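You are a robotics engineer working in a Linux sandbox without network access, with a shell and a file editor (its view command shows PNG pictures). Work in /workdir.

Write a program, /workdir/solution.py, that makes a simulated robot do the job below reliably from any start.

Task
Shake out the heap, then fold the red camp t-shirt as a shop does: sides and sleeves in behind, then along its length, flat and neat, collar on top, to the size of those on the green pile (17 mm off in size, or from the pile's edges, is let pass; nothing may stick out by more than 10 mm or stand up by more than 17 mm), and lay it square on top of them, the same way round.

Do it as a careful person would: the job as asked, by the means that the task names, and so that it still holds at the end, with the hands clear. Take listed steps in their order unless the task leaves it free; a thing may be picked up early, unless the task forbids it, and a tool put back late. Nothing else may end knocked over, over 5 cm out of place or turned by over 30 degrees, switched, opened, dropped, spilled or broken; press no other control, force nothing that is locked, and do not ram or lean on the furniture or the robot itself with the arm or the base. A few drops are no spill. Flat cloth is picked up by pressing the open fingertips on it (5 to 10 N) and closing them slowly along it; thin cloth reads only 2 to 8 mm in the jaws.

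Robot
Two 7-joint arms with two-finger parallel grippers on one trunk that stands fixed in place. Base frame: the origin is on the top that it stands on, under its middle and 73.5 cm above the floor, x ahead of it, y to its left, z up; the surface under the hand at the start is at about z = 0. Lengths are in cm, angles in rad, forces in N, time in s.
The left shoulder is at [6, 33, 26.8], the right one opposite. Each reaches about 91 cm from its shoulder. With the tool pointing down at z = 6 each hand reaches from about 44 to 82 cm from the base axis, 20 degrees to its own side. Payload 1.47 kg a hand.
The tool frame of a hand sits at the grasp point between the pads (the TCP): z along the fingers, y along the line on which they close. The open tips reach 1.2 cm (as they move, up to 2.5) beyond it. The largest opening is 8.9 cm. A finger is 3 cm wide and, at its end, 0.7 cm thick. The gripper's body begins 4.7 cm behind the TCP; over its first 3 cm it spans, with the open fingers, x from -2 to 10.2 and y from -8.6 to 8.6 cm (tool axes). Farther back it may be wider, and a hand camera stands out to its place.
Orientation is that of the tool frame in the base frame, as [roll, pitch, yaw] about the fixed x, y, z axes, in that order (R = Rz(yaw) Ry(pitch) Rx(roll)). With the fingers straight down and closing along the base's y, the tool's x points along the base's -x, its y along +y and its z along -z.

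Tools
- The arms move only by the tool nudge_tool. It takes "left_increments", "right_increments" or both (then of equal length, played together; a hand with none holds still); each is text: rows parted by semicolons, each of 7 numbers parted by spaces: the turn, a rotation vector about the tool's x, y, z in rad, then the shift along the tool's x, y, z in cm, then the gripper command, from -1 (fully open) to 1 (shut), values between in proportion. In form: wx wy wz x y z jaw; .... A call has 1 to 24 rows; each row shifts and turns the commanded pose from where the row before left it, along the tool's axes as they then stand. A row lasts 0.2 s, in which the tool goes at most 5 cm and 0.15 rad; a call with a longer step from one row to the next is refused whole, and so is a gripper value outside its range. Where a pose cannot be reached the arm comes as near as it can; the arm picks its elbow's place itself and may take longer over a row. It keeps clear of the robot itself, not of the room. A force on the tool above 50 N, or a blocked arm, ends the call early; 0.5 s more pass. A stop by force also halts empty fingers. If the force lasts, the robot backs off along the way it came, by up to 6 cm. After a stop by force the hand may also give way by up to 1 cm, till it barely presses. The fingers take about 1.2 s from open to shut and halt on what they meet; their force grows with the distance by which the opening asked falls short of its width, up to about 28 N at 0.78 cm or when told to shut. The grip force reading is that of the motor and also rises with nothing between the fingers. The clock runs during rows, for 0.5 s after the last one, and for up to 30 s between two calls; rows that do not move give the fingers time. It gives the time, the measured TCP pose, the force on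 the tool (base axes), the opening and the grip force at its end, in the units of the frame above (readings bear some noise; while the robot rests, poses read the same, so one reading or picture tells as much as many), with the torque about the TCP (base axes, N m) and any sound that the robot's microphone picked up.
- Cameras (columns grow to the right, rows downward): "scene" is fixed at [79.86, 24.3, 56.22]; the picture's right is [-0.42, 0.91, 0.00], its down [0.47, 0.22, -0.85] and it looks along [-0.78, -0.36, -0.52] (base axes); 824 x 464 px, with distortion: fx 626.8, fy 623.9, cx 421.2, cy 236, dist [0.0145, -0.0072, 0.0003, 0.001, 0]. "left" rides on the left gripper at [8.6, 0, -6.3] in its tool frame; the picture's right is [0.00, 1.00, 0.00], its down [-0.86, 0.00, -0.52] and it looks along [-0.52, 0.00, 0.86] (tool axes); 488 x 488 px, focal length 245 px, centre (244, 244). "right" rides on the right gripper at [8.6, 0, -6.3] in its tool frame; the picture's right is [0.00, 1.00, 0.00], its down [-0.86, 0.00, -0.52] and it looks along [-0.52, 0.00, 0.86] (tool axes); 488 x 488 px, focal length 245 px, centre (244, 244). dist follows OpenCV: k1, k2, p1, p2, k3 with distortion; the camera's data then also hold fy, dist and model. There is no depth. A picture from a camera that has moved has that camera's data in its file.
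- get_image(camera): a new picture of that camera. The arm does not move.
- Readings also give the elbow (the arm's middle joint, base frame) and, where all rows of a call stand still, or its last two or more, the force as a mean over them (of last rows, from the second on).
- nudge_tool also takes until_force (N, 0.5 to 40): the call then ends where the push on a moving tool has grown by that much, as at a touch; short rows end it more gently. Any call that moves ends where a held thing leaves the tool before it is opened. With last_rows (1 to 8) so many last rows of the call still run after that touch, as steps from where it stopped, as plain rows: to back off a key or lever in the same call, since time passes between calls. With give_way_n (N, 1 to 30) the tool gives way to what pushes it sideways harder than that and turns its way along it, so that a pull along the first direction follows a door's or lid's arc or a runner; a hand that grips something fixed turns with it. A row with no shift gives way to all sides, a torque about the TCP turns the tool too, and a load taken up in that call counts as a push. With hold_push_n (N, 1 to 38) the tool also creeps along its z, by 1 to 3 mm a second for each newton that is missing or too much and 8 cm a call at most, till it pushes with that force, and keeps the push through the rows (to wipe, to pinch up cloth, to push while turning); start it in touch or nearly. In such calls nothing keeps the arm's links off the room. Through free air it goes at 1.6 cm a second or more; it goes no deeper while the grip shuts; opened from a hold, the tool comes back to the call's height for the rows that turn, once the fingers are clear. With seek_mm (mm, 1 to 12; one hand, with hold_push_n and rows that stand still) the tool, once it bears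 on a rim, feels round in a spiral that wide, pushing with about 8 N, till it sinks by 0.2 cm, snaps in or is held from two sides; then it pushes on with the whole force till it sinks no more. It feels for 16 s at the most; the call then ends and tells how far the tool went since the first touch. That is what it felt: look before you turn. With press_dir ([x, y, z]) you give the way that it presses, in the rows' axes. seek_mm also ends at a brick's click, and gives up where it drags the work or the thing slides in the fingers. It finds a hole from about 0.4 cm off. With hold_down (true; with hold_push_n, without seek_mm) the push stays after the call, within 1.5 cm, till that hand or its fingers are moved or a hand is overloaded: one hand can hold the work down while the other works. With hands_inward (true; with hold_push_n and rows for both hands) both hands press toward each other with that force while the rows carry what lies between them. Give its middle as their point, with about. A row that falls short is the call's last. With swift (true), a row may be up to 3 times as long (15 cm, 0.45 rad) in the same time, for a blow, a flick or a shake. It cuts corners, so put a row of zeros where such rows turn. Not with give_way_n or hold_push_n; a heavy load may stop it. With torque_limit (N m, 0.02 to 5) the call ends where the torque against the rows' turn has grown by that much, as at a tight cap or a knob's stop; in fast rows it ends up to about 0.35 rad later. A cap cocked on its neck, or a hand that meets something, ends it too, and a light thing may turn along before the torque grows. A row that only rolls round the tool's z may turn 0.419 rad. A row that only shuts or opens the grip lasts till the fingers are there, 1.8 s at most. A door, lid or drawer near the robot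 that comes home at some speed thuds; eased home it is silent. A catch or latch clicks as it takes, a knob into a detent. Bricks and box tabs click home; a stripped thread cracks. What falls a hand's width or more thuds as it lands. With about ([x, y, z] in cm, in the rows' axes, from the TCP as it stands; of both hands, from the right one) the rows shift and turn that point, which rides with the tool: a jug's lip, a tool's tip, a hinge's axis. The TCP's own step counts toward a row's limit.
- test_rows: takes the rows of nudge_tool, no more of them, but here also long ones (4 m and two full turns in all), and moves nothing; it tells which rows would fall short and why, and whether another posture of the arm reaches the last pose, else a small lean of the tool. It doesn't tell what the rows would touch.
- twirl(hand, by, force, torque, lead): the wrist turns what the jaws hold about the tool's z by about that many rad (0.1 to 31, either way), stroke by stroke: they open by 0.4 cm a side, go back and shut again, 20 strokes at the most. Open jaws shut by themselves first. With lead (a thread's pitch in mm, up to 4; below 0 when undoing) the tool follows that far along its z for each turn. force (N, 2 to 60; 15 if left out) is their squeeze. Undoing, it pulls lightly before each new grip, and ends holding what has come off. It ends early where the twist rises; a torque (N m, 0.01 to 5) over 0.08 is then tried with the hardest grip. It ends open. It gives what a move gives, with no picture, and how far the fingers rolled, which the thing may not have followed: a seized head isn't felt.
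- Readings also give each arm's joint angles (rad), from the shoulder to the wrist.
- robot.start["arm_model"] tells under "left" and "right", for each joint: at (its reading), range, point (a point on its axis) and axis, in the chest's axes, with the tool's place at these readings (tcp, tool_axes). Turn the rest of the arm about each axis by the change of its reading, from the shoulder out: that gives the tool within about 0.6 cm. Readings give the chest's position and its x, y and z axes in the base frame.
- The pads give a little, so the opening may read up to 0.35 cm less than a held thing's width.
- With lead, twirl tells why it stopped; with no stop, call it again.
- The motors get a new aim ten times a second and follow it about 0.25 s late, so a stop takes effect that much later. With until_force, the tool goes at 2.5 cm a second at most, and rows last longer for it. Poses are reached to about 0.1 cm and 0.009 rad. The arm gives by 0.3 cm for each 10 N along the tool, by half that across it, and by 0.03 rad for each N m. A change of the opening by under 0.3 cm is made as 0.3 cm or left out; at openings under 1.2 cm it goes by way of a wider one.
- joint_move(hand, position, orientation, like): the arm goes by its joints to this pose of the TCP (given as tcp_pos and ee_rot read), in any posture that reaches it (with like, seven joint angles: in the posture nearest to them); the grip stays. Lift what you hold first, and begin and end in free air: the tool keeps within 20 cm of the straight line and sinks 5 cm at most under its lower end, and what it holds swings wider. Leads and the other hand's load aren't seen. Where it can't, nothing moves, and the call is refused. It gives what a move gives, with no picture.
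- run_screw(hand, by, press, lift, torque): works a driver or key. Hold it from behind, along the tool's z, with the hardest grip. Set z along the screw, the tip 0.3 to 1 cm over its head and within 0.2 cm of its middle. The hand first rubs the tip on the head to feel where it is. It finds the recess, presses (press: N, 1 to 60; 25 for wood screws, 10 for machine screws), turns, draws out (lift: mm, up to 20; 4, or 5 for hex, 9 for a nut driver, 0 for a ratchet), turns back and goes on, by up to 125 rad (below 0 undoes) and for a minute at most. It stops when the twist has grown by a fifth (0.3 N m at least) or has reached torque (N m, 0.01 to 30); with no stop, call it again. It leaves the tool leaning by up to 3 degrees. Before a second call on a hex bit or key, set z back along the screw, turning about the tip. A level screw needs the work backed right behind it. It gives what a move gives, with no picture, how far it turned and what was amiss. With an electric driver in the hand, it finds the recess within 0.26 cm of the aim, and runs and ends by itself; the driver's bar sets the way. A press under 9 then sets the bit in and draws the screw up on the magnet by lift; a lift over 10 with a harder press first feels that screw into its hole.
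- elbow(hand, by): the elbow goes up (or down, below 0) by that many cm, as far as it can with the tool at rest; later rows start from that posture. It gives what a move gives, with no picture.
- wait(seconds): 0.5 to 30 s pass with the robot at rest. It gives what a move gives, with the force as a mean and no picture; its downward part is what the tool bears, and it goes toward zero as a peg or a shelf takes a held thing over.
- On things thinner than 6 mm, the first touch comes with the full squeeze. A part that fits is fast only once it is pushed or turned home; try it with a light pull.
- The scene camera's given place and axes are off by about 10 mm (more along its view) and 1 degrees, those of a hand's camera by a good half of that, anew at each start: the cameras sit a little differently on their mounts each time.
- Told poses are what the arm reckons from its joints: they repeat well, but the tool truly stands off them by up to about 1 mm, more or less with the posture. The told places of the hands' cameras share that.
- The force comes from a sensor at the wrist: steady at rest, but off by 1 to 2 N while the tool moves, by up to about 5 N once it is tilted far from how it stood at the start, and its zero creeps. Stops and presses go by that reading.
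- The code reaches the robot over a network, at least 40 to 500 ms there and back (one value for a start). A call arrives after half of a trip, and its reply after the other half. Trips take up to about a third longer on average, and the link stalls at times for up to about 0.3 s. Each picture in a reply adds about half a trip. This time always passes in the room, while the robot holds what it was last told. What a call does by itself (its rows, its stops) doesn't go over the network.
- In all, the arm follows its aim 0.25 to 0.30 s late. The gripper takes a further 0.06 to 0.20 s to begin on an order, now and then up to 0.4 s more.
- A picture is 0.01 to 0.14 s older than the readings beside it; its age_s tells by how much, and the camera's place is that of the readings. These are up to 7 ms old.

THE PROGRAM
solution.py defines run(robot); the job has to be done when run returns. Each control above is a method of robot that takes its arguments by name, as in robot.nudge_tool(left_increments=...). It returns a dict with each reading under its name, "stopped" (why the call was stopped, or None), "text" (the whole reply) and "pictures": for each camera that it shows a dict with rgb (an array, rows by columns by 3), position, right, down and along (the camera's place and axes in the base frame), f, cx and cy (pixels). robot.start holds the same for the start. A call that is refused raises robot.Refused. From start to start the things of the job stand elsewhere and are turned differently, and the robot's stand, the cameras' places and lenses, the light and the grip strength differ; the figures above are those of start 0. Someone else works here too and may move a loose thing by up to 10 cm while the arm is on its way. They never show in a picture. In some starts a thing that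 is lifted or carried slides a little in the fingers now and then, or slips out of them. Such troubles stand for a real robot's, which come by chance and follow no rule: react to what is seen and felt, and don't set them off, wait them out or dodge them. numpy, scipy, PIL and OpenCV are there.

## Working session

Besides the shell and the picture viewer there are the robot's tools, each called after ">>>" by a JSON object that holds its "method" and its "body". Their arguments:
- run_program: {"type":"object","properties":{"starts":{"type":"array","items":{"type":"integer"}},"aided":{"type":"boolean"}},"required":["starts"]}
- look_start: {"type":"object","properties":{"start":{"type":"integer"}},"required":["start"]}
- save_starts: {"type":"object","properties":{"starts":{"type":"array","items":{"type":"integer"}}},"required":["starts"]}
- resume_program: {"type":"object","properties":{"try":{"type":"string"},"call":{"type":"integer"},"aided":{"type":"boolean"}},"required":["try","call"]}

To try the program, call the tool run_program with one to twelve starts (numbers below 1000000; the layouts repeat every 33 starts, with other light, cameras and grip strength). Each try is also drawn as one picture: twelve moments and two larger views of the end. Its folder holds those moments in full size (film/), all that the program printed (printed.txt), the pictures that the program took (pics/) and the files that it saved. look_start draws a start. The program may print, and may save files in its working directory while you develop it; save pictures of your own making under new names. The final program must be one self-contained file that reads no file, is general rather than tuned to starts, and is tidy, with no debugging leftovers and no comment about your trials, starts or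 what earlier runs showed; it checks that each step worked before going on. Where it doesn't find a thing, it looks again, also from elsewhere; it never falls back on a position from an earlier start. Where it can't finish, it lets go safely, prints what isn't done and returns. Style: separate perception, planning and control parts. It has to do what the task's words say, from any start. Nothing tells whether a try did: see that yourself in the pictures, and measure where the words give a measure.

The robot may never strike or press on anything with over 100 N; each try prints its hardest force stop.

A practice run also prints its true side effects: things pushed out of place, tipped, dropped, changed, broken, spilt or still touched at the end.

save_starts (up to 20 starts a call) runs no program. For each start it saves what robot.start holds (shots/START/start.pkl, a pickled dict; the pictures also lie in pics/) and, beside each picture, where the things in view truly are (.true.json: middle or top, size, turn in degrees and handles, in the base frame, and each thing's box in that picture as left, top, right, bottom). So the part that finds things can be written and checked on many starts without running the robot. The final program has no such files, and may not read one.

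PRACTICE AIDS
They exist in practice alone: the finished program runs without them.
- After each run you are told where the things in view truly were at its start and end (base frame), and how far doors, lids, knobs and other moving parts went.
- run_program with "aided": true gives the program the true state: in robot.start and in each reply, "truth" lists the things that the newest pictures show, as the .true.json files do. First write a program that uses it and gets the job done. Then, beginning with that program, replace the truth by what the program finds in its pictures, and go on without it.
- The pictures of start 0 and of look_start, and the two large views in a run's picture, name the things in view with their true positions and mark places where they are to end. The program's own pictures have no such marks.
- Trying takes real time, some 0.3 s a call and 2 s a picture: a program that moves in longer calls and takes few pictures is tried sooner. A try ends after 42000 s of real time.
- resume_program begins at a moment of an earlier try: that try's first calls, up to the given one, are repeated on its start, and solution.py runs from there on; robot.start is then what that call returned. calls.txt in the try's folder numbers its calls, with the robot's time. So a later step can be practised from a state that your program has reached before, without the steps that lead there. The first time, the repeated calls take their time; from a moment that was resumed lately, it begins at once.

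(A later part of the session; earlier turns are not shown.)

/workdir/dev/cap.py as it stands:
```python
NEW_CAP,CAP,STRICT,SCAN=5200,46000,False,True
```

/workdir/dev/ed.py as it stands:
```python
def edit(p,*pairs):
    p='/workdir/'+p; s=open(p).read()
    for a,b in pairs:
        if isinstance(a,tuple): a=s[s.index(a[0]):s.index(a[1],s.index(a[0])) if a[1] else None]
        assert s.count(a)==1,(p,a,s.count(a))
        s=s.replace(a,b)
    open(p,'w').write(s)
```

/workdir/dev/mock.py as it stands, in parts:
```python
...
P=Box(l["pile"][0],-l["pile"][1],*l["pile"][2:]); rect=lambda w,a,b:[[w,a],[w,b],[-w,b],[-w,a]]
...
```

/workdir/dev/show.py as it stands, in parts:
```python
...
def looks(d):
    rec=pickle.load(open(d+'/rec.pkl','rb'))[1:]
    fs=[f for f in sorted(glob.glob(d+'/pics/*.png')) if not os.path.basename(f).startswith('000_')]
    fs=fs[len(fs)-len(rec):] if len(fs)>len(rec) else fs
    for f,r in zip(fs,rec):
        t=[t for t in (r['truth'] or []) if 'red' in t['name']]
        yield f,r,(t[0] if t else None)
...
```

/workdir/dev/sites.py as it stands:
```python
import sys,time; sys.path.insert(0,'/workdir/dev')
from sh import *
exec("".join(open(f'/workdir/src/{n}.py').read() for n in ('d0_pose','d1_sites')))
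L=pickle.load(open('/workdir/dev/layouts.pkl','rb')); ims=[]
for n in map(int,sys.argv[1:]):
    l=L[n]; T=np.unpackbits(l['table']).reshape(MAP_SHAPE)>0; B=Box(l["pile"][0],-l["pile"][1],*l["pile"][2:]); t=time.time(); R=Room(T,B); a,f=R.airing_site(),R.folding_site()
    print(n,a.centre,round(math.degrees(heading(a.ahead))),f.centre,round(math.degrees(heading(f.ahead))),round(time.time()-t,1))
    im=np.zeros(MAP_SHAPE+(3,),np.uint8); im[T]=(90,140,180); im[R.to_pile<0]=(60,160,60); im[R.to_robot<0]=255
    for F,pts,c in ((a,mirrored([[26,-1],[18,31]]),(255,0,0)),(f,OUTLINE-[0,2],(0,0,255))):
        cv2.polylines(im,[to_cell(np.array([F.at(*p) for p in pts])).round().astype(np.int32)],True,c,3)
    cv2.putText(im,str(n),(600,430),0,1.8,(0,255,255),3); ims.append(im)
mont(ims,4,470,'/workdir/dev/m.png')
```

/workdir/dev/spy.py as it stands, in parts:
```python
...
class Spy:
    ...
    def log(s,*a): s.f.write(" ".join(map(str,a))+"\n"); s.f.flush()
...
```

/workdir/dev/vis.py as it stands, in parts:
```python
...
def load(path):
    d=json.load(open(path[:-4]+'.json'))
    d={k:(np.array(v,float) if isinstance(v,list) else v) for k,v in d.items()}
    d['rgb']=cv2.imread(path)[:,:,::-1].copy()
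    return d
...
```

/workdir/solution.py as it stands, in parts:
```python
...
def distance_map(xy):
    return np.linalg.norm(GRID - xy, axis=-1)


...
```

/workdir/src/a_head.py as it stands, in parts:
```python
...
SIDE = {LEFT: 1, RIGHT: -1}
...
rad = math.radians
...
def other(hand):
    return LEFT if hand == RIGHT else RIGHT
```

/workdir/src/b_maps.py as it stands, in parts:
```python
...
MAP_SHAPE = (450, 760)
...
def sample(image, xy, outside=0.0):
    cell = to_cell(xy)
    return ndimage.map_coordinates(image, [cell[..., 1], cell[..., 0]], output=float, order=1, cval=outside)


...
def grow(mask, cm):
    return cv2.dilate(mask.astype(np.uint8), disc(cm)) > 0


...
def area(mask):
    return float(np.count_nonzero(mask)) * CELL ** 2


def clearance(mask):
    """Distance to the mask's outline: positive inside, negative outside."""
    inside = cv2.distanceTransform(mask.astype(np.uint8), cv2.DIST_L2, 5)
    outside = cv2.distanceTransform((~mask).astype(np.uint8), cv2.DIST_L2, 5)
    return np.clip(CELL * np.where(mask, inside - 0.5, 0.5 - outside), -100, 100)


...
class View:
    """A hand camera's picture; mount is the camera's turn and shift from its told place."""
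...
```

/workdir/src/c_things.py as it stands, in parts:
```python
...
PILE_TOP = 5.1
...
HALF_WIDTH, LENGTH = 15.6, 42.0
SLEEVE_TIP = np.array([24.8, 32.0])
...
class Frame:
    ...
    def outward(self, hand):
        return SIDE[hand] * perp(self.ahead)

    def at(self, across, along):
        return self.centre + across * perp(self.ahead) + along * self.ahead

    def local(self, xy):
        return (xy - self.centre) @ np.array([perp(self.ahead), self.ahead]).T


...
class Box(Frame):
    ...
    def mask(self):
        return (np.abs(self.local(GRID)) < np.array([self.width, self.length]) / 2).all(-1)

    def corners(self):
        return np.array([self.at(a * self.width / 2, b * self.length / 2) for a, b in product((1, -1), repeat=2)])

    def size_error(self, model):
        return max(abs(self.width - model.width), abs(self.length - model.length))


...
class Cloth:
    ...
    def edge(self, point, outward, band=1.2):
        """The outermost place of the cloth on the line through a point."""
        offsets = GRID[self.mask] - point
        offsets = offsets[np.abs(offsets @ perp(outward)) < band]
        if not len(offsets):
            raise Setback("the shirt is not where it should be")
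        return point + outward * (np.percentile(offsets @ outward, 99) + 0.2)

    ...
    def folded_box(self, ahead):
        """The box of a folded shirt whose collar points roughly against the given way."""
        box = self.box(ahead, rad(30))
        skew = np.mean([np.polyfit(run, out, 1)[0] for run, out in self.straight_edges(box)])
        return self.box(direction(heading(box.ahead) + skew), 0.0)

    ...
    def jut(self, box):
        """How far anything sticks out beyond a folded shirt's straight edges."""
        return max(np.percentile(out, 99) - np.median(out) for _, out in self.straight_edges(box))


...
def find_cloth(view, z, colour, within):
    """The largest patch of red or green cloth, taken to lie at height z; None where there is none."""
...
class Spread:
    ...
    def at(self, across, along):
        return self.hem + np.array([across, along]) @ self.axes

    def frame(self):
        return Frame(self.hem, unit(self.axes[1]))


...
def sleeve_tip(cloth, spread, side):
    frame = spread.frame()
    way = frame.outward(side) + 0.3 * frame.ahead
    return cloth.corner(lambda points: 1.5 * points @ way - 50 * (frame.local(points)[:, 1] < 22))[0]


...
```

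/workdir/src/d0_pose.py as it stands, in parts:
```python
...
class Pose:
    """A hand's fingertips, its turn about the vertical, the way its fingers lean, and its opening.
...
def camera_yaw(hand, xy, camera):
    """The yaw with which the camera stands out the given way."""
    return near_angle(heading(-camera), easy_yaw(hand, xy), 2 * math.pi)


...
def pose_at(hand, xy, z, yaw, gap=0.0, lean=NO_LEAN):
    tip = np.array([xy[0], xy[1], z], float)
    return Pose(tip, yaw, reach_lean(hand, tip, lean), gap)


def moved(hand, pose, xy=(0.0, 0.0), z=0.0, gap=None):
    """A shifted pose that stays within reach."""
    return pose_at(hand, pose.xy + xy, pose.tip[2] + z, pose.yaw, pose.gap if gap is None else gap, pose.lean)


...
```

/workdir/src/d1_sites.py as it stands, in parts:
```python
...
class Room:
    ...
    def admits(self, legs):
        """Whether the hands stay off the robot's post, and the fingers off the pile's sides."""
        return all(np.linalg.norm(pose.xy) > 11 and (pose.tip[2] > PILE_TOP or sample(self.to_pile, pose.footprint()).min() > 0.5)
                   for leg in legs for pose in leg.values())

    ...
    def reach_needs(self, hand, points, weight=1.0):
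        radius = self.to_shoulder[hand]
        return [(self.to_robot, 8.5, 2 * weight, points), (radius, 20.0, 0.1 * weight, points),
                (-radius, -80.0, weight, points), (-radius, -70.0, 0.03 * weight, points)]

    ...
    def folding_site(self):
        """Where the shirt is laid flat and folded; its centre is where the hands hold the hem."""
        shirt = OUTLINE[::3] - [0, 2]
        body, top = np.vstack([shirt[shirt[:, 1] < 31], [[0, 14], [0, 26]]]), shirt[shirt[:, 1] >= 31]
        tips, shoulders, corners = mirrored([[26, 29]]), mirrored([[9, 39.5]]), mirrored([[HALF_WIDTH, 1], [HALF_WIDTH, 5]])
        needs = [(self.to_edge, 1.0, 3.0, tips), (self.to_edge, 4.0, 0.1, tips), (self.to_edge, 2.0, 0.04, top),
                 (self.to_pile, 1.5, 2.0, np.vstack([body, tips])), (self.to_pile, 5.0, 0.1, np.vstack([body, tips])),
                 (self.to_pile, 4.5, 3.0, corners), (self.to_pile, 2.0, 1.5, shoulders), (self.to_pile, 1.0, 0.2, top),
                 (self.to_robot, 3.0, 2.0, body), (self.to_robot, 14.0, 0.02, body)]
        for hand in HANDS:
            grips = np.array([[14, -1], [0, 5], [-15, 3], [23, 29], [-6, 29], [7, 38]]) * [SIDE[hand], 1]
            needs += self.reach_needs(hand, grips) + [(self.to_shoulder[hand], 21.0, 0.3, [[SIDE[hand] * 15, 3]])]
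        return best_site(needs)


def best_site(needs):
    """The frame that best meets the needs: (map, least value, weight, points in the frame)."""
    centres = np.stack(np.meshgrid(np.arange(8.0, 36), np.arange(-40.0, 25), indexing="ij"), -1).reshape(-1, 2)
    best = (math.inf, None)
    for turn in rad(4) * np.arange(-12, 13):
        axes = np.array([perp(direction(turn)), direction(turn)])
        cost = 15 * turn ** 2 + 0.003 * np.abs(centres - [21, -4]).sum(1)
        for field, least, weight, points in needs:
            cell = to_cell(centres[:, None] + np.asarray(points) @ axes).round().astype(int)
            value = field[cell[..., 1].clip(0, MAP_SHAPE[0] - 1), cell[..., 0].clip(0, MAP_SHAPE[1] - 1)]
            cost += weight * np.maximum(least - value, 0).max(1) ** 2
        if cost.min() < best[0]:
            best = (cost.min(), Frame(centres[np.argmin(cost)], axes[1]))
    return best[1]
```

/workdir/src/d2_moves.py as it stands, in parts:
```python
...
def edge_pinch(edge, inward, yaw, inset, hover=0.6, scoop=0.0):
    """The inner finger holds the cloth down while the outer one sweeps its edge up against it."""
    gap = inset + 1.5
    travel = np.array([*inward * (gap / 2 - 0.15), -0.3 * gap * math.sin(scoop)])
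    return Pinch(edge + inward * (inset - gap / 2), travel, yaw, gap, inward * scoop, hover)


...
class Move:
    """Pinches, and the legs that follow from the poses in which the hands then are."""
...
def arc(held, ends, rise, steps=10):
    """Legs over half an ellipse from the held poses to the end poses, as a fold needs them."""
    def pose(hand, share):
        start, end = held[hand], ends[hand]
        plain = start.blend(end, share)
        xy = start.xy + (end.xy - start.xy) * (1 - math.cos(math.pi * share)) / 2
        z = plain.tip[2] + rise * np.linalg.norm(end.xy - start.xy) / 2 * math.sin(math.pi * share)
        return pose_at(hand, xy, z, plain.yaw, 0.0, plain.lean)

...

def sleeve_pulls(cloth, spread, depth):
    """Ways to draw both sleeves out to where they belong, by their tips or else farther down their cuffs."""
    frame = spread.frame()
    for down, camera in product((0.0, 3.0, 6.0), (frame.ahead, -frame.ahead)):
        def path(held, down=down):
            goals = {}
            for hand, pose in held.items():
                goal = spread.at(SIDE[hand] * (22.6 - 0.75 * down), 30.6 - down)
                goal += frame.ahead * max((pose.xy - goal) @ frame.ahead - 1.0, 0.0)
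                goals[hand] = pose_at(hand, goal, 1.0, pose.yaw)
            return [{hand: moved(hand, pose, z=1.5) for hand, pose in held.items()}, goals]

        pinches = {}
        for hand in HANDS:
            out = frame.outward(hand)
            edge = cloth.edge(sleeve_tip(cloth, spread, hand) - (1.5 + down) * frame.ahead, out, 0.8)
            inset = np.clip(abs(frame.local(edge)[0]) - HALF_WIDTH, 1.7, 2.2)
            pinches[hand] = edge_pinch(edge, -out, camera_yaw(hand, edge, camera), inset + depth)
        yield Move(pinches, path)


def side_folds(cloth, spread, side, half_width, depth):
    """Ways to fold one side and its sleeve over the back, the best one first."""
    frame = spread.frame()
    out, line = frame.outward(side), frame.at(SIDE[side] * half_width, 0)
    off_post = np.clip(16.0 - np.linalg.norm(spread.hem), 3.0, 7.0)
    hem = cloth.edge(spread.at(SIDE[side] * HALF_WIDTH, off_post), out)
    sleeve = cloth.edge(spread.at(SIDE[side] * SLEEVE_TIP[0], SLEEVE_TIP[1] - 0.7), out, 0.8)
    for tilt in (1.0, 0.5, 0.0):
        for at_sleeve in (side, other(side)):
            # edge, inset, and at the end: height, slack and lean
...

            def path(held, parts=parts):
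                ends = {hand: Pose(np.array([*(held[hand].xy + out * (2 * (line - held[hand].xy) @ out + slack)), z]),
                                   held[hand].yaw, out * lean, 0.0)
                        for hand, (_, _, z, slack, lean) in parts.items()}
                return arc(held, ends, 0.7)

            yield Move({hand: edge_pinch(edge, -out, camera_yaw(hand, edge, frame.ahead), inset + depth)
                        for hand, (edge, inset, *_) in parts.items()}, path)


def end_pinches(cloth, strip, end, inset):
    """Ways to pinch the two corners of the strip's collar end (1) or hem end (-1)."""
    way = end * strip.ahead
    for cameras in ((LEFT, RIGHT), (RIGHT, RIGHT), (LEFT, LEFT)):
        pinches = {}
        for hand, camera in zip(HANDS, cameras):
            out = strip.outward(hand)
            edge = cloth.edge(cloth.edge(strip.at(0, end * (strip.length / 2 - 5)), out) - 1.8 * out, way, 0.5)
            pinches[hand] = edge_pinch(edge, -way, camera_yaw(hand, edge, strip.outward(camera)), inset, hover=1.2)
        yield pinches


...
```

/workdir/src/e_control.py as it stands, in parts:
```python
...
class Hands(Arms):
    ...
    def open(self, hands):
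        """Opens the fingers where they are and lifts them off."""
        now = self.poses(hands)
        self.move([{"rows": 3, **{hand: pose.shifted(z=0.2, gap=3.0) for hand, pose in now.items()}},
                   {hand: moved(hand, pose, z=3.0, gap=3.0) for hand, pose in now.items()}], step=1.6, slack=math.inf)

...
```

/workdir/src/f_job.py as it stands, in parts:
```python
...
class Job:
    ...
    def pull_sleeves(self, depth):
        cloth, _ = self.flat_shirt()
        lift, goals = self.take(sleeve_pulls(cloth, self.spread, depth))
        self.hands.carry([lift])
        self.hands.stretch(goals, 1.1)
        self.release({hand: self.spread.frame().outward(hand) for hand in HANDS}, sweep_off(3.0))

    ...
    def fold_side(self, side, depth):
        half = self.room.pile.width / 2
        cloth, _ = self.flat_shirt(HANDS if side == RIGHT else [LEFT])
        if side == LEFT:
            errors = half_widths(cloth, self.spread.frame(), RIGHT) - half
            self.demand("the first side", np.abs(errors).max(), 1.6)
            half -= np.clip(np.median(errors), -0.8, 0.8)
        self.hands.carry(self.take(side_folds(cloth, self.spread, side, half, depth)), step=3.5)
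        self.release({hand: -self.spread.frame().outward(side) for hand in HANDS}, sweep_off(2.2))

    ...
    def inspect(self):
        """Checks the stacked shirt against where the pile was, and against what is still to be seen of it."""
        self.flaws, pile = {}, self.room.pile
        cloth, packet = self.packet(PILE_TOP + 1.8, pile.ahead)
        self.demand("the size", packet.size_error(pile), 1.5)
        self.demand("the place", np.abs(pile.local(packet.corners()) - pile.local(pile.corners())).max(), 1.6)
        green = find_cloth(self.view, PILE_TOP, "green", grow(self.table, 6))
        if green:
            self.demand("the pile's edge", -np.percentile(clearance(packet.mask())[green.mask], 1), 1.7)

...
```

```bash
cd /workdir && python3 - <<'E'
import sys; sys.path.insert(0,'dev')
from ed import edit
edit('src/d1_sites.py',
("(self.to_pile, 1.0, 0.2, top)","(self.to_pile, 1.0, 1.0, top)"),
("cost = 15 * turn ** 2","cost = 10 * turn ** 2"),
("(-radius, -70.0, 0.03 * weight, points)","(-radius, -71.0, 0.1 * weight, points)"),
(".min() > 0.5)\n",".min() > 0.3)\n"))
edit('src/d2_moves.py',
(("    sleeve = cloth.edge(spread.at(SIDE[side] * SLEEVE_TIP[0]","def end_pinches"),'''    for down, tilt, at_sleeve in product((0.7, 3.2, 5.7), (1.0, 0.5, 0.0), (side, other(side))):
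        sleeve = cloth.edge(spread.at(SIDE[side] * SLEEVE_TIP[0], SLEEVE_TIP[1] - down), out, 0.8)
        # edge, inset, and at the end: height, slack and lean
        parts = {other(at_sleeve): (hem, 1.8, 1.6, 0.9, rad(30) * tilt), at_sleeve: (sleeve, 2.2, 1.9, 0.5, rad(15) * tilt)}

        def path(held, parts=parts):
            ends = {hand: Pose(np.array([*(held[hand].xy + out * (2 * (line - held[hand].xy) @ out + slack)), z]),
                               held[hand].yaw, out * lean, 0.0)
                    for hand, (_, _, z, slack, lean) in parts.items()}
            return arc(held, ends, 0.7)

        yield Move({hand: edge_pinch(edge, -out, camera_yaw(hand, edge, frame.ahead), inset + depth)
                    for hand, (edge, inset, *_) in parts.items()}, path)


'''))
E
python3 dev/sites.py $(python3 -c "import pickle;print(*sorted(pickle.load(open('dev/layouts.pkl','rb'))))") | awk '{$NF=""; printf "%s| ", $0}'; python3 dev/sites.py 4 12 18 25 31 30 20 2 >/dev/null
```

```text
0 [ 21. -22.] 4 [18. -1.] 0 | 1 [26. -4.] 0 [21. -2.] 0 | 2 [ 17. -21.] 8 [14. 0.] 0 | 3 [ 23. -22.] 0 [ 25. -12.] 0 | 4 [13. 6.] -28 [23. 9.] -40 | 5 [ 25. -19.] 0 [21. -2.] 0 | 6 [26. -4.] 0 [21. -2.] 0 | 7 [27. -8.] 0 [24. -5.] 0 | 8 [26. -4.] 0 [21. -2.] 0 | 9 [ 27. -14.] 0 [26. -9.] 0 | 10 [ 27. -15.] 0 [ 23. -21.] 12 | 11 [26. -4.] 0 [23. -4.] 0 | 12 [ 15. -32.] 0 [ 21. -24.] 4 | 13 [ 23. -22.] 0 [21. -4.] -4 | 14 [ 23. -23.] 0 [ 27. -12.] 0 | 15 [ 29. -33.] 8 [ 26. -22.] 12 | 16 [ 27. -15.] 0 [ 26. -13.] 0 | 17 [ 27. -12.] 0 [ 26. -13.] 0 | 18 [ 14. -29.] 0 [18. -7.] 0 | 19 [27. -8.] 0 [ 27. -10.] 0 | 20 [ 17. -27.] 0 [17. -2.] -4 | 21 [ 16. -28.] 0 [18. -2.] -8 | 23 [ 27. -12.] 0 [ 26. -14.] 0 | 24 [ 27. -13.] 0 [ 27. -11.] -4 | 25 [ 15. -29.] 0 [ 22. -11.] 0 | 26 [ 25.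 -19.] 0 [21. -2.] -4 | 27 [26. -4.] 0 [21. -2.] 0 | 28 [25. -1.] 0 [21. -3.] 0 | 29 [26. -4.] 0 [21. -2.] 0 | 30 [ 17. -27.] 0 [16. 0.] -16 | 31 [14. -7.] 24 [20. -1.] -48 | 32 [ 20. -25.] 0 [ 22. -23.] 8 | 
```

View /workdir/dev/m.png

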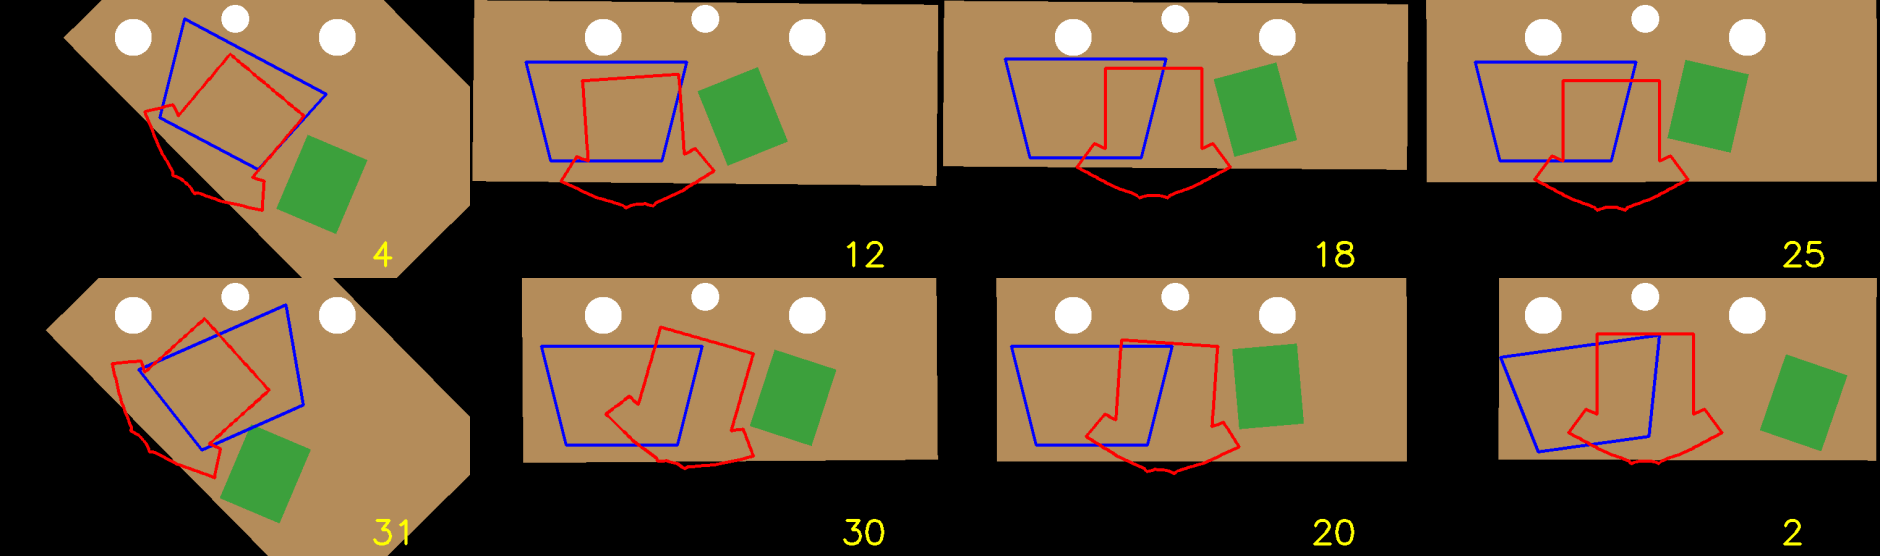

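```bash
cd /workdir && python3 - <<'E'
import sys; sys.path.insert(0,'dev')
from ed import edit
edit('src/d2_moves.py',
(('def sleeve_pulls(','        # edge, inset, and at'),'''def cuff_place(cloth, frame, side, start, room):
    """The first place on a sleeve's edge, from start toward the hem, that lies on the table and clear of the pile."""
    out = frame.outward(side)
    places = np.array([cloth.edge(start - down * frame.ahead, out, 0.8) for down in np.arange(0, 7, 1.5)])
    spare = np.minimum(sample(room.to_edge, places) - 0.5, sample(room.to_pile, places + 2.2 * out) - 1.8)
    return places[np.argmax(np.minimum(spare, 0))]


def sleeve_pulls(cloth, spread, room, depth):
    """Ways to draw both sleeves out to where they belong."""
    frame, edges, goals = spread.frame(), {}, {}
    for hand in HANDS:
        start = sleeve_tip(cloth, spread, hand) - 1.5 * frame.ahead
        edges[hand] = cuff_place(cloth, frame, hand, start, room)
        down = (start - edges[hand]) @ frame.ahead
        goals[hand] = spread.at(SIDE[hand] * (22.6 - 0.75 * down), max(30.6 - down, frame.local(edges[hand])[1] - 2.0))

    def path(held):
        return [{hand: moved(hand, pose, z=1.5) for hand, pose in held.items()},
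                {hand: pose_at(hand, goals[hand], 1.0, pose.yaw) for hand, pose in held.items()}]

    for camera in (frame.ahead, -frame.ahead):
        yield Move({hand: edge_pinch(edge, -frame.outward(hand), camera_yaw(hand, edge, camera),
                                     np.clip(abs(frame.local(edge)[0]) - HALF_WIDTH, 1.7, 2.2) + depth)
                    for hand, edge in edges.items()}, path)


def side_folds(cloth, spread, side, half_width, room, depth):
    """Ways to fold one side and its sleeve over the back, the best one first."""
    frame = spread.frame()
    out, line = frame.outward(side), frame.at(SIDE[side] * half_width, 0)
    off_post = np.clip(16.0 - np.linalg.norm(spread.hem), 3.0, 7.0)
    hem = cloth.edge(spread.at(SIDE[side] * HALF_WIDTH, off_post), out)
    sleeve = cuff_place(cloth, frame, side, spread.at(SIDE[side] * SLEEVE_TIP[0], SLEEVE_TIP[1] - 0.7), room)
    for tilt, at_sleeve in product((1.0, 0.5, 0.0), (side, other(side))):
'''))
edit('src/f_job.py',
("sleeve_pulls(cloth, self.spread, depth)","sleeve_pulls(cloth, self.spread, self.room, depth)"),
("side_folds(cloth, self.spread, side, half, depth)","side_folds(cloth, self.spread, side, half, self.room, depth)"))
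E
./mk.sh dev/spy.py dev/wrap.py dev/cap.py; cd /tmp/m; for n in 8 31 4 25 14 18 12 30 21 32; do echo -n "== $n "; python3 /workdir/dev/mock.py $n; grep '##' log.txt | grep -v 'cm off$\|laid out' | cut -c4-200 | tr '\n' '|'; echo; done; cd /workdir
cat > dev/gr.py <<'E'
import sys; sys.path.insert(0,'/workdir/dev')
from sh import *
for d in sorted(sum((glob.glob('/workdir/runs/'+p) for p in sys.argv[1:]),[])):
    rec=pickle.load(open(d+'/rec.pkl','rb')); N=rec[0]['notes']; T=np.unpackbits(N['table']).reshape(MAP_SHAPE)>0
    for f,r,t in [x for x in looks(d) if 'seek' in x[1]['tag']]:
        v=View(r['cam'],load(f),N['mounts'][r['cam']])
        if abs(v.eye[2]-47.4)>1.2: continue
        c=find_cloth(v,6.9,'red',grow(T,6)); P=Box(**N['pile']); b=c.folded_box(P.ahead); g=find_cloth(v,PILE_TOP,'green',grow(T,6))
        print(d[-7:],r['n'],f"size {b.size_error(P):.1f} place {np.abs(P.local(b.corners())-P.local(P.corners())).max():.1f} jut {c.jut(b):.1f}",g and (area(g.mask),-np.percentile(clearance(b.mask())[g.mask],1)))
E
python3 dev/gr.py '035_*' '034_*'; python3 dev/reg.py '031_*' | cut -c1-150
```

```text
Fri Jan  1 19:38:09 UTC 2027
== 8 The red shirt lies folded on the green pile.|
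== 31 The red shirt lies folded on the green pile.|
== 4 The red shirt lies folded on the green pile.|
== 25 The red shirt lies folded on the green pile.|
== 14 The red shirt lies folded on the green pile.|
== 18 The red shirt lies folded on the green pile.|
== 12 The red shirt lies folded on the green pile.|
== 30 The red shirt lies folded on the green pile.|
== 21 The red shirt lies folded on the green pile.|
== 32 The red shirt lies folded on the green pile.|
start14 40 size 1.3 place 0.9 jut 0.4 None
start67 174 size 2.0 place 1.4 jut 0.3 None
start67 226 size 1.1 place 1.1 jut 0.4 None
start68 159 size 0.6 place 0.8 jut 0.5 None
start68 211 size 0.5 place 0.6 jut 0.4 None
start72 174 size 1.3 place 1.8 jut 0.4 None
start72 226 size 1.7 place 1.6 jut 0.5 None
start81 301 size 1.3 place 1.6 jut 0.3 (68.36000000000001, np.float32(33.53411))
start87 179 size 0.1 place 0.1 jut 1.5 None
start87 231 size 0.8 place 0.5 jut 2.2 None
031_start34 | pile a363 p104 17.7x21.1 e[ 0.2 -0.5] -1.0 | pile a363 p104 17.7x21.1 e[ 0.2 -0.5] -1.1
031_start35 | pile a367 p100 17.8x21.3 e[ 0.2 -0.6] -1.1 | packet#152 a425 p89 18.2x23.7 | packet#168 a385 p90 18.2x22.2
031_start36 | pile a368 p109 17.8x21.2 e[ 0.2 -0.4] -0.6 | pile a367 p108 17.8x21.2 e[ 0.1 -0.4] -0.6
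031_start38 | pile a362 p108 17.7x21.1 e[ 0.1 -0.2] 0.0 | pile a365 p108 17.7x21.1 e[ 0.2 -0.2] 0.0
031_start40 | pile a368 p103 17.8x21.3 e[ 0.2 -0.5] -0.4 | pile a368 p103 17.8x21.3 e[ 0.2 -0.5] -0.4
031_start43 | pile a363 p103 17.7x21.1 e[ 0.2 -0.2] -0.9 | pile a364 p103 17.7x21.2 e[ 0.2 -0.3] -0.9
031_start45 | pile a366 p103 17.8x21.3 e[-0.1 -0.6] -0.5 | pile a367 p102 17.7x21.3 e[-0.1 -0.6] -0.6
031_start47 | pile a368 p104 17.9x21.3 e[ 0.2 -0.5] -1.0 | pile a371 p101 17.9x21.4 e[ 0.3 -0.5] -0.9
031_start51 | pile a363 p109 17.6x21.2 e[ 0.1 -0.4] -1.1 | pile a364 p108 17.7x21.3 e[ 0.1 -0.3] -1.0
031_start58 | pile a370 p102 17.9x21.4 e[ 0.  -0.6] -0.9 | pile a371 p101 17.9x21.5 e[ 0.  -0.6] -0.8 | packet#216 a456 p78 24.1x21.3
031_start62 | pile a367 p101 17.8x21.2 e[ 0.3 -0.6] -0.7 | pile a367 p101 17.8x21.3 e[ 0.3 -0.6] -0.4
031_start64 | pile a365 p104 17.8x21.2 e[ 0.4 -0.4] -0.0 | pile a365 p105 17.7x21.1 e[ 0.4 -0.4] -0.1
```

```bash
cd /workdir && python3 - <<'E'
import sys; sys.path.insert(0,'dev')
from ed import edit
edit('src/f_job.py',
("""find_cloth(self.view, PILE_TOP, "green", grow(self.table, 6))""","""find_cloth(self.view, PILE_TOP, "green", self.table & (distance_map(pile.centre) < 26))"""))
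E
echo 'NEW_CAP,CAP,STRICT,SCAN=7000,46000,True,True' > dev/cap.py; ./mk.sh dev/spy.py dev/wrap.py dev/cap.py; cd /tmp/m; for n in 8 31; do python3 /workdir/dev/mock.py $n; grep '##' log.txt | tail -1; done; python3 -m pyflakes /workdir/solution.py 2>&1 | head; cp -r /workdir/src /workdir/old/src_036
```

```text
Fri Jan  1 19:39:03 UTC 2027
## The red shirt lies folded on the green pile.
## The red shirt lies folded on the green pile.
python3.13: No module named pyflakes
```

>>> {"method": "run_program", "body": {"starts": [37,45,51,58,64,63,54,65,43,55,41,50], "aided": true}}

```text
start 37: the program ran to its end; ended at 722 s after 333 calls; force stops 0; side effects: none; picture: runs/036_start37/film.png
truly, at the start (base frame, cm): red camp t-shirt middle [22.4, -2.3, 2.9], its own corners (two of the hem, then the upper outer ends) [[22.7, 3.5, 0.1], [25.0, -2.4, 0.1], [28.9, -8.3, 0.2], [16.6, 2.5, 0.1]], the middle of its top edge [24.4, -7.9, 1.7], 21% lying open; folded green t-shirt middle [53.6, 28.0, 4.0], turned 67.0 degrees; folded green t-shirt middle [53.6, 27.6, 1.9], turned 64.0 degrees; shirt board middle [53.7, 27.6, 0.5], turned 66.0 degrees
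truly, at the end (base frame, cm): red camp t-shirt middle [40.8, -0.6, 0.3], its own corners (two of the hem, then the upper outer ends) [[18.6, 7.3, 1.6], [30.9, 22.1, 1.6], [63.1, 7.0, 1.4], [49.6, -7.1, 1.9]], the middle of its top edge [52.2, -11.3, -5.4], 71% lying open; folded green t-shirt middle [53.6, 28.0, 4.0], turned 67.0 degrees; folded green t-shirt middle [53.6, 27.6, 1.9], turned 64.0 degrees; shirt board middle [53.7, 27.6, 0.5], turned 66.0 degrees

start 45: the program ran to its end; ended at 707 s after 339 calls; force stops 2, the hardest at 76 N; side effects: none; picture: runs/036_start45/film.png
truly, at the start (base frame, cm): red camp t-shirt middle [30.2, -16.5, 2.9], its own corners (two of the hem, then the upper outer ends) [[25.1, -13.6, 0.1], [31.4, -14.2, 0.1], [38.4, -13.4, 0.2], [23.2, -19.4, 0.1]], the middle of its top edge [36.0, -17.3, 1.7], 21% lying open; folded green t-shirt middle [31.6, 12.1, 4.0], turned 112.0 degrees; folded green t-shirt middle [31.9, 11.8, 1.9], turned 110.0 degrees; shirt board middle [32.0, 11.9, 0.5], turned 111.0 degrees
truly, at the end (base frame, cm): red camp t-shirt middle [17.9, -35.6, 1.1], its own corners (two of the hem, then the upper outer ends) [[11.3, -54.4, 3.4], [30.4, -41.8, 0.3], [13.2, -11.3, 0.2], [21.3, -35.9, 0.1]], the middle of its top edge [27.5, -24.2, 0.8], 38% lying open; folded green t-shirt middle [31.6, 12.1, 4.0], turned 112.0 degrees

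start 51: the program ran to its end; ended at 493 s after 208 calls; force stops 0; side effects: none; picture: runs/036_start51/film.png
truly, at the start (base frame, cm): red camp t-shirt middle [22.6, -14.3, 2.9], its own corners (two of the hem, then the upper outer ends) [[19.0, -9.7, 0.1], [24.6, -12.7, 0.1], [31.4, -14.6, 0.2], [15.0, -14.4, 0.1]], the middle of its top edge [27.7, -17.3, 1.7], 21% lying open; folded green t-shirt middle [29.4, 25.9, 4.0], turned 105.0 degrees; folded green t-shirt middle [29.5, 25.0, 1.9], turned 102.0 degrees; shirt board middle [29.8, 25.7, 0.5], turned 104.0 degrees
truly, at the end (base frame, cm): red camp t-shirt middle [19.7, -34.1, 1.2], its own corners (two of the hem, then the upper outer ends) [[10.7, -8.9, 0.2], [23.2, -25.1, 0.6], [7.9, -49.7, 2.3], [39.4, -26.8, 0.3]], the middle of its top edge [25.3, -49.2, 0.2], 49% lying open; folded green t-shirt middle [29.4, 25.9, 4.0], turned 105.0 degrees; folded green t-shirt middle [29.5, 25.0, 1.9], turned 102.0 degrees; shirt board middle [29.8, 25.7, 0.5], turned 104.0 degrees

start 58: the program ran to its end; ended at 609 s after 266 calls; force stops 0; side effects: none; picture: runs/036_start58/film.png
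truly, at the start (base frame, cm): red camp t-shirt middle [27.2, -12.3, 2.9], its own corners (two of the hem, then the upper outer ends) [[23.3, -8.0, 0.1], [29.1, -10.6, 0.1], [36.0, -12.0, 0.2], [19.7, -12.9, 0.1]], the middle of its top edge [32.5, -14.9, 1.7], 20% lying open; folded green t-shirt middle [28.3, 20.3, 4.0], turned 77.0 degrees; folded green t-shirt middle [28.5, 20.2, 1.9], turned 74.0 degrees; shirt board middle [28.5, 20.0, 0.5], turned 76.0 degrees
truly, at the end (base frame, cm): red camp t-shirt middle [21.7, -26.5, 1.1], its own corners (two of the hem, then the upper outer ends) [[12.2, -4.7, 1.6], [32.9, -22.3, 0.2], [12.6, -52.6, 0.8], [29.4, -8.3, 0.3]], the middle of its top edge [15.7, -29.4, 0.2], 42% lying open; folded green t-shirt middle [28.3, 20.3, 4.0], turned 77.0 degrees; folded green t-shirt middle [28.5, 20.2, 1.9], turned 74.0 degrees; shirt board middle [28.5, 20.0, 0.5], turned 76.0 degrees

start 64: the program ran to its end; ended at 627 s after 299 calls; force stops 0; side effects: none; picture: runs/036_start64/film.png
truly, at the start (base frame, cm): red camp t-shirt middle [18.6, -10.9, 2.9], its own corners (two of the hem, then the upper outer ends) [[17.2, -5.2, 0.1], [21.2, -10.2, 0.1], [26.6, -14.6, 0.2], [11.7, -7.9, 0.1]], the middle of its top edge [22.2, -15.6, 1.7], 20% lying open; folded green t-shirt middle [57.3, 9.7, 4.0], turned 67.0 degrees; folded green t-shirt middle [57.3, 9.3, 1.9], turned 65.0 degrees; shirt board middle [57.4, 9.3, 0.5], turned 66.0 degrees
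truly, at the end (base frame, cm): red camp t-shirt middle [35.9, -13.3, 0.5], its own corners (two of the hem, then the upper outer ends) [[16.1, -2.4, 1.3], [29.5, 11.7, 1.3], [57.9, -10.7, 1.6], [44.4, -19.7, 1.4]], the middle of its top edge [47.7, -28.5, 0.1], 75% lying open

start 63: the program ran to its end; ended at 944 s after 457 calls; force stops 0; side effects: none; picture: runs/036_start63/film.png
truly, at the start (base frame, cm): red camp t-shirt middle [28.7, -1.7, 2.9], its own corners (two of the hem, then the upper outer ends) [[24.5, 2.5, 0.1], [30.5, 0.2, 0.1], [37.4, -0.7, 0.2], [21.2, -2.7, 0.1]], the middle of its top edge [34.1, -3.9, 1.7], 20% lying open; folded green t-shirt middle [32.7, 28.4, 4.0], turned 72.0 degrees; folded green t-shirt middle [32.9, 27.9, 1.9], turned 69.0 degrees; shirt board middle [32.9, 28.1, 0.5], turned 71.0 degrees
truly, at the end (base frame, cm): red camp t-shirt middle [33.5, 27.4, 6.0], its own corners (two of the hem, then the upper outer ends) [[28.6, 25.4, 6.2], [32.3, 33.7, 5.9], [30.3, 26.1, 5.3], [33.2, 31.3, 6.0]], the middle of its top edge [20.8, 30.7, 4.3], 32% lying open; folded green t-shirt middle [32.7, 28.4, 4.0], turned 72.0 degrees; folded green t-shirt middle [32.9, 27.9, 1.9], turned 69.0 degrees; shirt board middle [32.9, 28.1, 0.5], turned 71.0 degrees

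start 54: the program ran to its end; ended at 782 s after 380 calls; force stops 0; side effects: none; picture: runs/036_start54/film.png
truly, at the start (base frame, cm): red camp t-shirt middle [28.4, 1.3, 2.9], its own corners (two of the hem, then the upper outer ends) [[22.6, 2.0, 0.1], [28.7, 3.9, 0.1], [34.8, 7.4, 0.2], [23.2, -4.1, 0.1]], the middle of its top edge [34.1, 2.9, 1.7], 20% lying open; folded green t-shirt middle [35.2, 28.8, 4.0], turned 93.0 degrees; folded green t-shirt middle [35.3, 28.4, 1.9], turned 90.0 degrees; shirt board middle [35.5, 28.5, 0.5], turned 91.0 degrees
truly, at the end (base frame, cm): red camp t-shirt middle [41.4, -4.4, -0.1], its own corners (two of the hem, then the upper outer ends) [[19.3, -20.6, 1.5], [20.1, 10.5, 1.3], [52.7, 20.1, 0.2], [46.5, -21.2, 0.1]], the middle of its top edge [53.8, -3.9, -7.7], 82% lying open; folded green t-shirt middle [35.2, 28.8, 4.0], turned 93.0 degrees; folded green t-shirt middle [35.3, 28.4, 1.9], turned 90.0 degrees; shirt board middle [35.5, 28.5, 0.5], turned 91.0 degrees

start 65: the program ran to its end; ended at 594 s after 273 calls; force stops 0; side effects: none; picture: runs/036_start65/film.png
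truly, at the start (base frame, cm): red camp t-shirt middle [35.4, -16.7, 2.9], its own corners (two of the hem, then the upper outer ends) [[31.7, -12.3, 0.1], [37.4, -15.0, 0.1], [44.3, -16.6, 0.2], [27.9, -17.1, 0.1]], the middle of its top edge [40.7, -19.5, 1.7], 21% lying open; folded green t-shirt middle [38.9, 21.5, 4.0], turned 88.0 degrees; folded green t-shirt middle [39.0, 21.4, 1.9], turned 85.0 degrees; shirt board middle [39.1, 21.2, 0.5], turned 86.0 degrees
truly, at the end (base frame, cm): red camp t-shirt middle [25.6, -22.1, 1.0], its own corners (two of the hem, then the upper outer ends) [[44.4, -36.6, 0.2], [18.7, -46.0, 0.6], [32.7, -14.3, 1.6], [28.1, -6.7, 1.0]], the middle of its top edge [14.7, -4.6, 0.4], 50% lying open; folded green t-shirt middle [38.9, 21.5, 4.0], turned 88.0 degrees; folded green t-shirt middle [39.0, 21.4, 1.9], turned 85.0 degrees; shirt board middle [39.1, 21.2, 0.5], turned 86.0 degrees

start 43: the program ran to its end; ended at 777 s after 324 calls; force stops 0; side effects: none; picture: runs/036_start43/film.png
truly, at the start (base frame, cm): red camp t-shirt middle [50.4, -9.4, 2.9], its own corners (two of the hem, then the upper outer ends) [[44.9, -7.3, 0.1], [51.3, -6.9, 0.1], [58.0, -5.0, 0.2], [44.0, -13.3, 0.1]], the middle of its top edge [56.3, -9.2, 1.7], 21% lying open; folded green t-shirt middle [50.9, 24.0, 4.0], turned 67.0 degrees; folded green t-shirt middle [51.0, 23.1, 1.9], turned 64.0 degrees; shirt board middle [51.0, 23.6, 0.5], turned 66.0 degrees
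truly, at the end (base frame, cm): red camp t-shirt middle [51.1, 23.2, 5.9], its own corners (two of the hem, then the upper outer ends) [[45.8, 23.2, 5.6], [49.0, 31.3, 5.8], [46.9, 26.7, 5.4], [45.3, 23.6, 5.6]], the middle of its top edge [39.5, 28.5, 3.9], 33% lying open; folded green t-shirt middle [50.9, 24.0, 4.0], turned 67.0 degrees; folded green t-shirt middle [51.1, 23.1, 1.9], turned 64.0 degrees

start 55: the program ran to its end; ended at 861 s after 396 calls; force stops 0; side effects: none; picture: runs/036_start55/film.png
truly, at the start (base frame, cm): red camp t-shirt middle [41.0, -10.4, 2.9], its own corners (two of the hem, then the upper outer ends) [[36.3, -7.0, 0.1], [42.6, -8.3, 0.1], [49.6, -8.2, 0.2], [33.8, -12.6, 0.1]], the middle of its top edge [46.8, -11.8, 1.7], 20% lying open; folded green t-shirt middle [49.8, 31.6, 4.0], turned 69.0 degrees; folded green t-shirt middle [50.0, 30.9, 1.9], turned 66.0 degrees; shirt board middle [50.0, 31.2, 0.5], turned 67.0 degrees
truly, at the end (base frame, cm): red camp t-shirt middle [50.4, 31.5, 6.1], its own corners (two of the hem, then the upper outer ends) [[43.5, 31.5, 5.8], [45.7, 35.4, 6.2], [51.1, 38.6, 5.9], [48.8, 32.9, 6.2]], the middle of its top edge [39.0, 36.8, 4.5], 31% lying open; folded green t-shirt middle [49.9, 31.6, 4.0], turned 69.0 degrees; folded green t-shirt middle [50.0, 30.9, 1.9], turned 66.0 degrees; shirt board middle [50.0, 31.2, 0.5], turned 67.0 degrees

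start 41: the program ran to its end; ended at 607 s after 304 calls; force stops 0; side effects: none; picture: runs/036_start41/film.png
truly, at the start (base frame, cm): red camp t-shirt middle [41.7, -7.1, 2.9], its own corners (two of the hem, then the upper outer ends) [[36.8, -3.9, 0.1], [43.1, -4.9, 0.1], [50.1, -4.5, 0.2], [34.6, -9.6, 0.1]], the middle of its top edge [47.5, -8.3, 1.7], 20% lying open
truly, at the end (base frame, cm): red camp t-shirt middle [33.2, -1.4, 0.6], its own corners (two of the hem, then the upper outer ends) [[48.7, -11.9, 0.2], [23.2, -27.0, 0.7], [48.4, -5.4, 0.7], [37.0, 20.9, 0.4]], the middle of its top edge [32.8, 15.5, 0.6], 56% lying open; folded green t-shirt middle [51.6, 40.9, 4.0], turned 76.0 degrees; folded green t-shirt middle [51.8, 40.6, 1.9], turned 73.0 degrees; shirt board middle [51.8, 40.5, 0.5], turned 74.0 degrees

start 50: the program ran to its end; ended at 631 s after 302 calls; force stops 0; side effects: none; picture: runs/036_start50/film.png
truly, at the start (base frame, cm): red camp t-shirt middle [48.1, 1.9, 2.9], its own corners (two of the hem, then the upper outer ends) [[42.6, 4.0, 0.1], [48.9, 4.4, 0.1], [55.7, 6.4, 0.2], [41.7, -2.1, 0.1]], the middle of its top edge [54.0, 2.2, 1.7], 21% lying open; folded green t-shirt middle [49.0, 28.2, 4.0], turned 92.0 degrees; folded green t-shirt middle [49.2, 27.9, 1.9], turned 89.0 degrees; shirt board middle [49.3, 27.9, 0.5], turned 90.0 degrees
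truly, at the end (base frame, cm): red camp t-shirt middle [48.0, -9.2, 0.5], its own corners (two of the hem, then the upper outer ends) [[25.8, -21.2, 1.5], [28.7, 7.3, 1.6], [55.8, 8.2, 0.6], [54.6, -32.9, 0.8]], the middle of its top edge [66.3, -10.8, 0.3], 86% lying open; folded green t-shirt middle [49.0, 28.2, 4.0], turned 92.0 degrees; folded green t-shirt middle [49.2, 27.9, 1.9], turned 89.0 degrees; shirt board middle [49.3, 27.9, 0.5], turned 90.0 degrees
```

```bash
cd /workdir; cat > dev/ev.sh <<'E'
#!/bin/bash
# ev.sh RUN : events of every try with call number and robot time
for d in /workdir/runs/$1*; do s=${d##*start}; echo "== $s (L$((s%33)))"; awk '/^\[[0-9]/{n=substr($1,2)+0; if(match($0,/t=[0-9]+/)) t=substr($0,RSTART+2,RLENGTH-2)} /^##/{m=substr($0,4); sub(/ cm off/,"",m); sub(/; the commanded.*/,"",m); if(m~/^Starting again/){sub(/Starting again: /,"",m); printf "!! #%d t%d %s\n",n,t,substr(m,1,110)} else printf "%s; ",substr(m,1,120)} END{print ""}' $d/log.txt; done
E
chmod +x dev/ev.sh; dev/ev.sh 036
```

```text
== 37 (L4)
!! #67 t153 the shirt would come to lie on its back
laid out: 1.00 sleeves 0.52, length 1.043; laid out: 1.00 sleeves 0.58, length 1.007; laid out: 1.00 sleeves 0.73, length 1.019; the first side: 4.2; !! #189 t418 the first side is 4.2
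laid out: 1.00 sleeves 0.54, length 1.037; laid out: 0.99 sleeves 0.64, length 1.016; laid out: 1.00 sleeves 0.87, length 1.022; the first side: 5.3; !! #320 t717 the first side is 5.3
CAP; 
== 41 (L8)
!! #60 t144 the shirt would come to lie on its back
laid out: 1.00 sleeves 0.68, length 1.028; laid out: 1.00 sleeves 0.97, length 0.987; the first side: 0.5; the width: 0.2; the width: 0.2; an edge: 0.3; the size: 0.2; an edge: 0.3; the size: 0.5; the place: 1.9; !! #259 t495 the place is 1.9
!! #303 t604 the shirt would come to lie on its back
CAP; 
== 43 (L10)
!! #64 t170 the shirt has not come open
!! #127 t344 the hem does not lie free
!! #156 t428 the shirt would come to lie on its back
laid out: 1.00 sleeves 0.96, length 1.041; the first side: 0.8; the width: 0.3; the width: 0.2; an edge: 0.5; the size: 1.4; an edge: 0.4; the size: 1.6; !! #323 t774 the size is 1.6
CAP; 
== 45 (L12)
laid out: 0.95 sleeves 0.96, length 1.009; !! #108 t233 stopped in row 6 (left hand): the force on the tool passed its limit at 76 N (the readings are from after the 
!! #154 t336 the shirt has not come open
laid out: 1.00 sleeves 0.53, length 1.044; laid out: 1.00 sleeves 0.51, length 0.996; laid out: 1.00 sleeves 0.62, length 1.026; !! #277 t589 stopped in row 5 (right hand): the force on the tool passed its limit at 70 N (the readings are from after the
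!! #326 t705 the shirt has not come open
CAP; 
== 50 (L17)
laid out: 1.00 sleeves 0.47, length 1.031; laid out: 1.00 sleeves 0.64, length 0.984; laid out: 0.99 sleeves 0.66, length 0.990; the first side: 3.6; !! #145 t284 the first side is 3.6
!! #186 t387 the shirt has not come open
laid out: 1.00 sleeves 0.13, length 1.031; laid out: 0.98 sleeves 0.21, length 0.973; laid out: 0.98 sleeves 0.23, length 0.961; !! #301 t628 the shirt does not lie flat
CAP; 
== 51 (L18)
!! #65 t155 the shirt has not come open
!! #110 t268 the shirt has not come open
!! #157 t377 the shirt has not come open
!! #203 t491 the shirt would come to lie on its back
CAP; 
== 54 (L21)
laid out: 1.00 sleeves 0.44, length 1.015; laid out: 1.00 sleeves 0.56, length 1.017; laid out: 1.00 sleeves 0.66, length 1.010; the first side: 1.0; the width: 0.2; !! #151 t307 a finger has met something hard
laid out: 1.00 sleeves 0.55, length 1.054; laid out: 1.00 sleeves 0.66, length 1.026; laid out: 1.00 sleeves 0.87, length 1.024; the first side: 2.1; !! #266 t536 the first side is 2.1
laid out: 1.00 sleeves 0.45, length 1.024; laid out: 1.00 sleeves 0.45, length 0.985; laid out: 1.00 sleeves 0.51, length 0.991; !! #377 t778 a sleeve does not lie flat
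CAP; 
== 55 (L22)
!! #63 t150 the shirt has not come open
!! #106 t252 the shirt would come to lie on its back
!! #147 t361 the shirt would come to lie on its back
!! #210 t520 the hem does not lie free
laid out: 1.00 sleeves 0.37, length 1.035; laid out: 1.00 sleeves 0.89, length 0.996; the first side: 0.9; the width: 0.1; the width: 0.2; an edge: 0.2; the size: 0.7; an edge: 0.3; the size: 0.4; the place: 0.9; The red shirt lies folded on the green pile.; 
== 58 (L25)
!! #59 t145 the shirt would come to lie on its back
laid out: 1.00 sleeves 0.55, length 1.016; laid out: 1.00 sleeves 0.61, length 1.026; laid out: 1.00 sleeves 0.65, length 1.028; the first side: 4.9; !! #175 t392 the first side is 4.9
!! #227 t522 the arms do not reach
!! #259 t605 the shirt has not come open
CAP; 
== 63 (L30)
!! #63 t144 the shirt would come to lie on its back
!! #111 t261 the shirt would come to lie on its back
laid out: 1.00 sleeves 0.84, length 1.034; laid out: 1.00 sleeves 1.00, length 1.019; the first side: 0.4; !! #217 t478 stopped in row 7 (right hand): the arm was blocked (arm near the robot's body)
laid out: 1.00 sleeves 0.59, length 1.039; laid out: 1.00 sleeves 0.84, length 1.009; laid out: 1.00 sleeves 0.91, length 0.994; the first side: 1.2; the width: 0.4; the width: 0.4; an edge: 1.0; the size: 1.8; an edge: 0.7; the size: 1.1; the place: 1.6; The red shirt lies folded on the green pile.; 
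== 64 (L31)
!! #81 t176 the shirt lies on its back
laid out: 0.95 sleeves 0.51, length 1.037; laid out: 0.95 sleeves 0.57, length 0.988; !! #169 t359 a finger has met something hard
laid out: 1.00 sleeves 0.50, length 1.043; laid out: 1.00 sleeves 0.56, length 1.014; laid out: 1.00 sleeves 0.61, length 1.011; the first side: 6.2; !! #298 t624 the first side is 6.2
CAP; 
== 65 (L32)
!! #63 t146 the shirt would come to lie on its back
laid out: 1.00 sleeves 0.42, length 1.033; laid out: 0.99 sleeves 0.94, length 1.028; the first side: 4.7; !! #161 t341 the first side is 4.7
!! #205 t442 the shirt has not come open
!! #272 t591 the hem does not lie free
CAP; 
```

```bash
cd /workdir && python3 dev/sv.py 5 036_50:90:146 036_58:120:176 036_65:125:162 036_64:240:299 036_37:265:321
```

```text
(no output)
```

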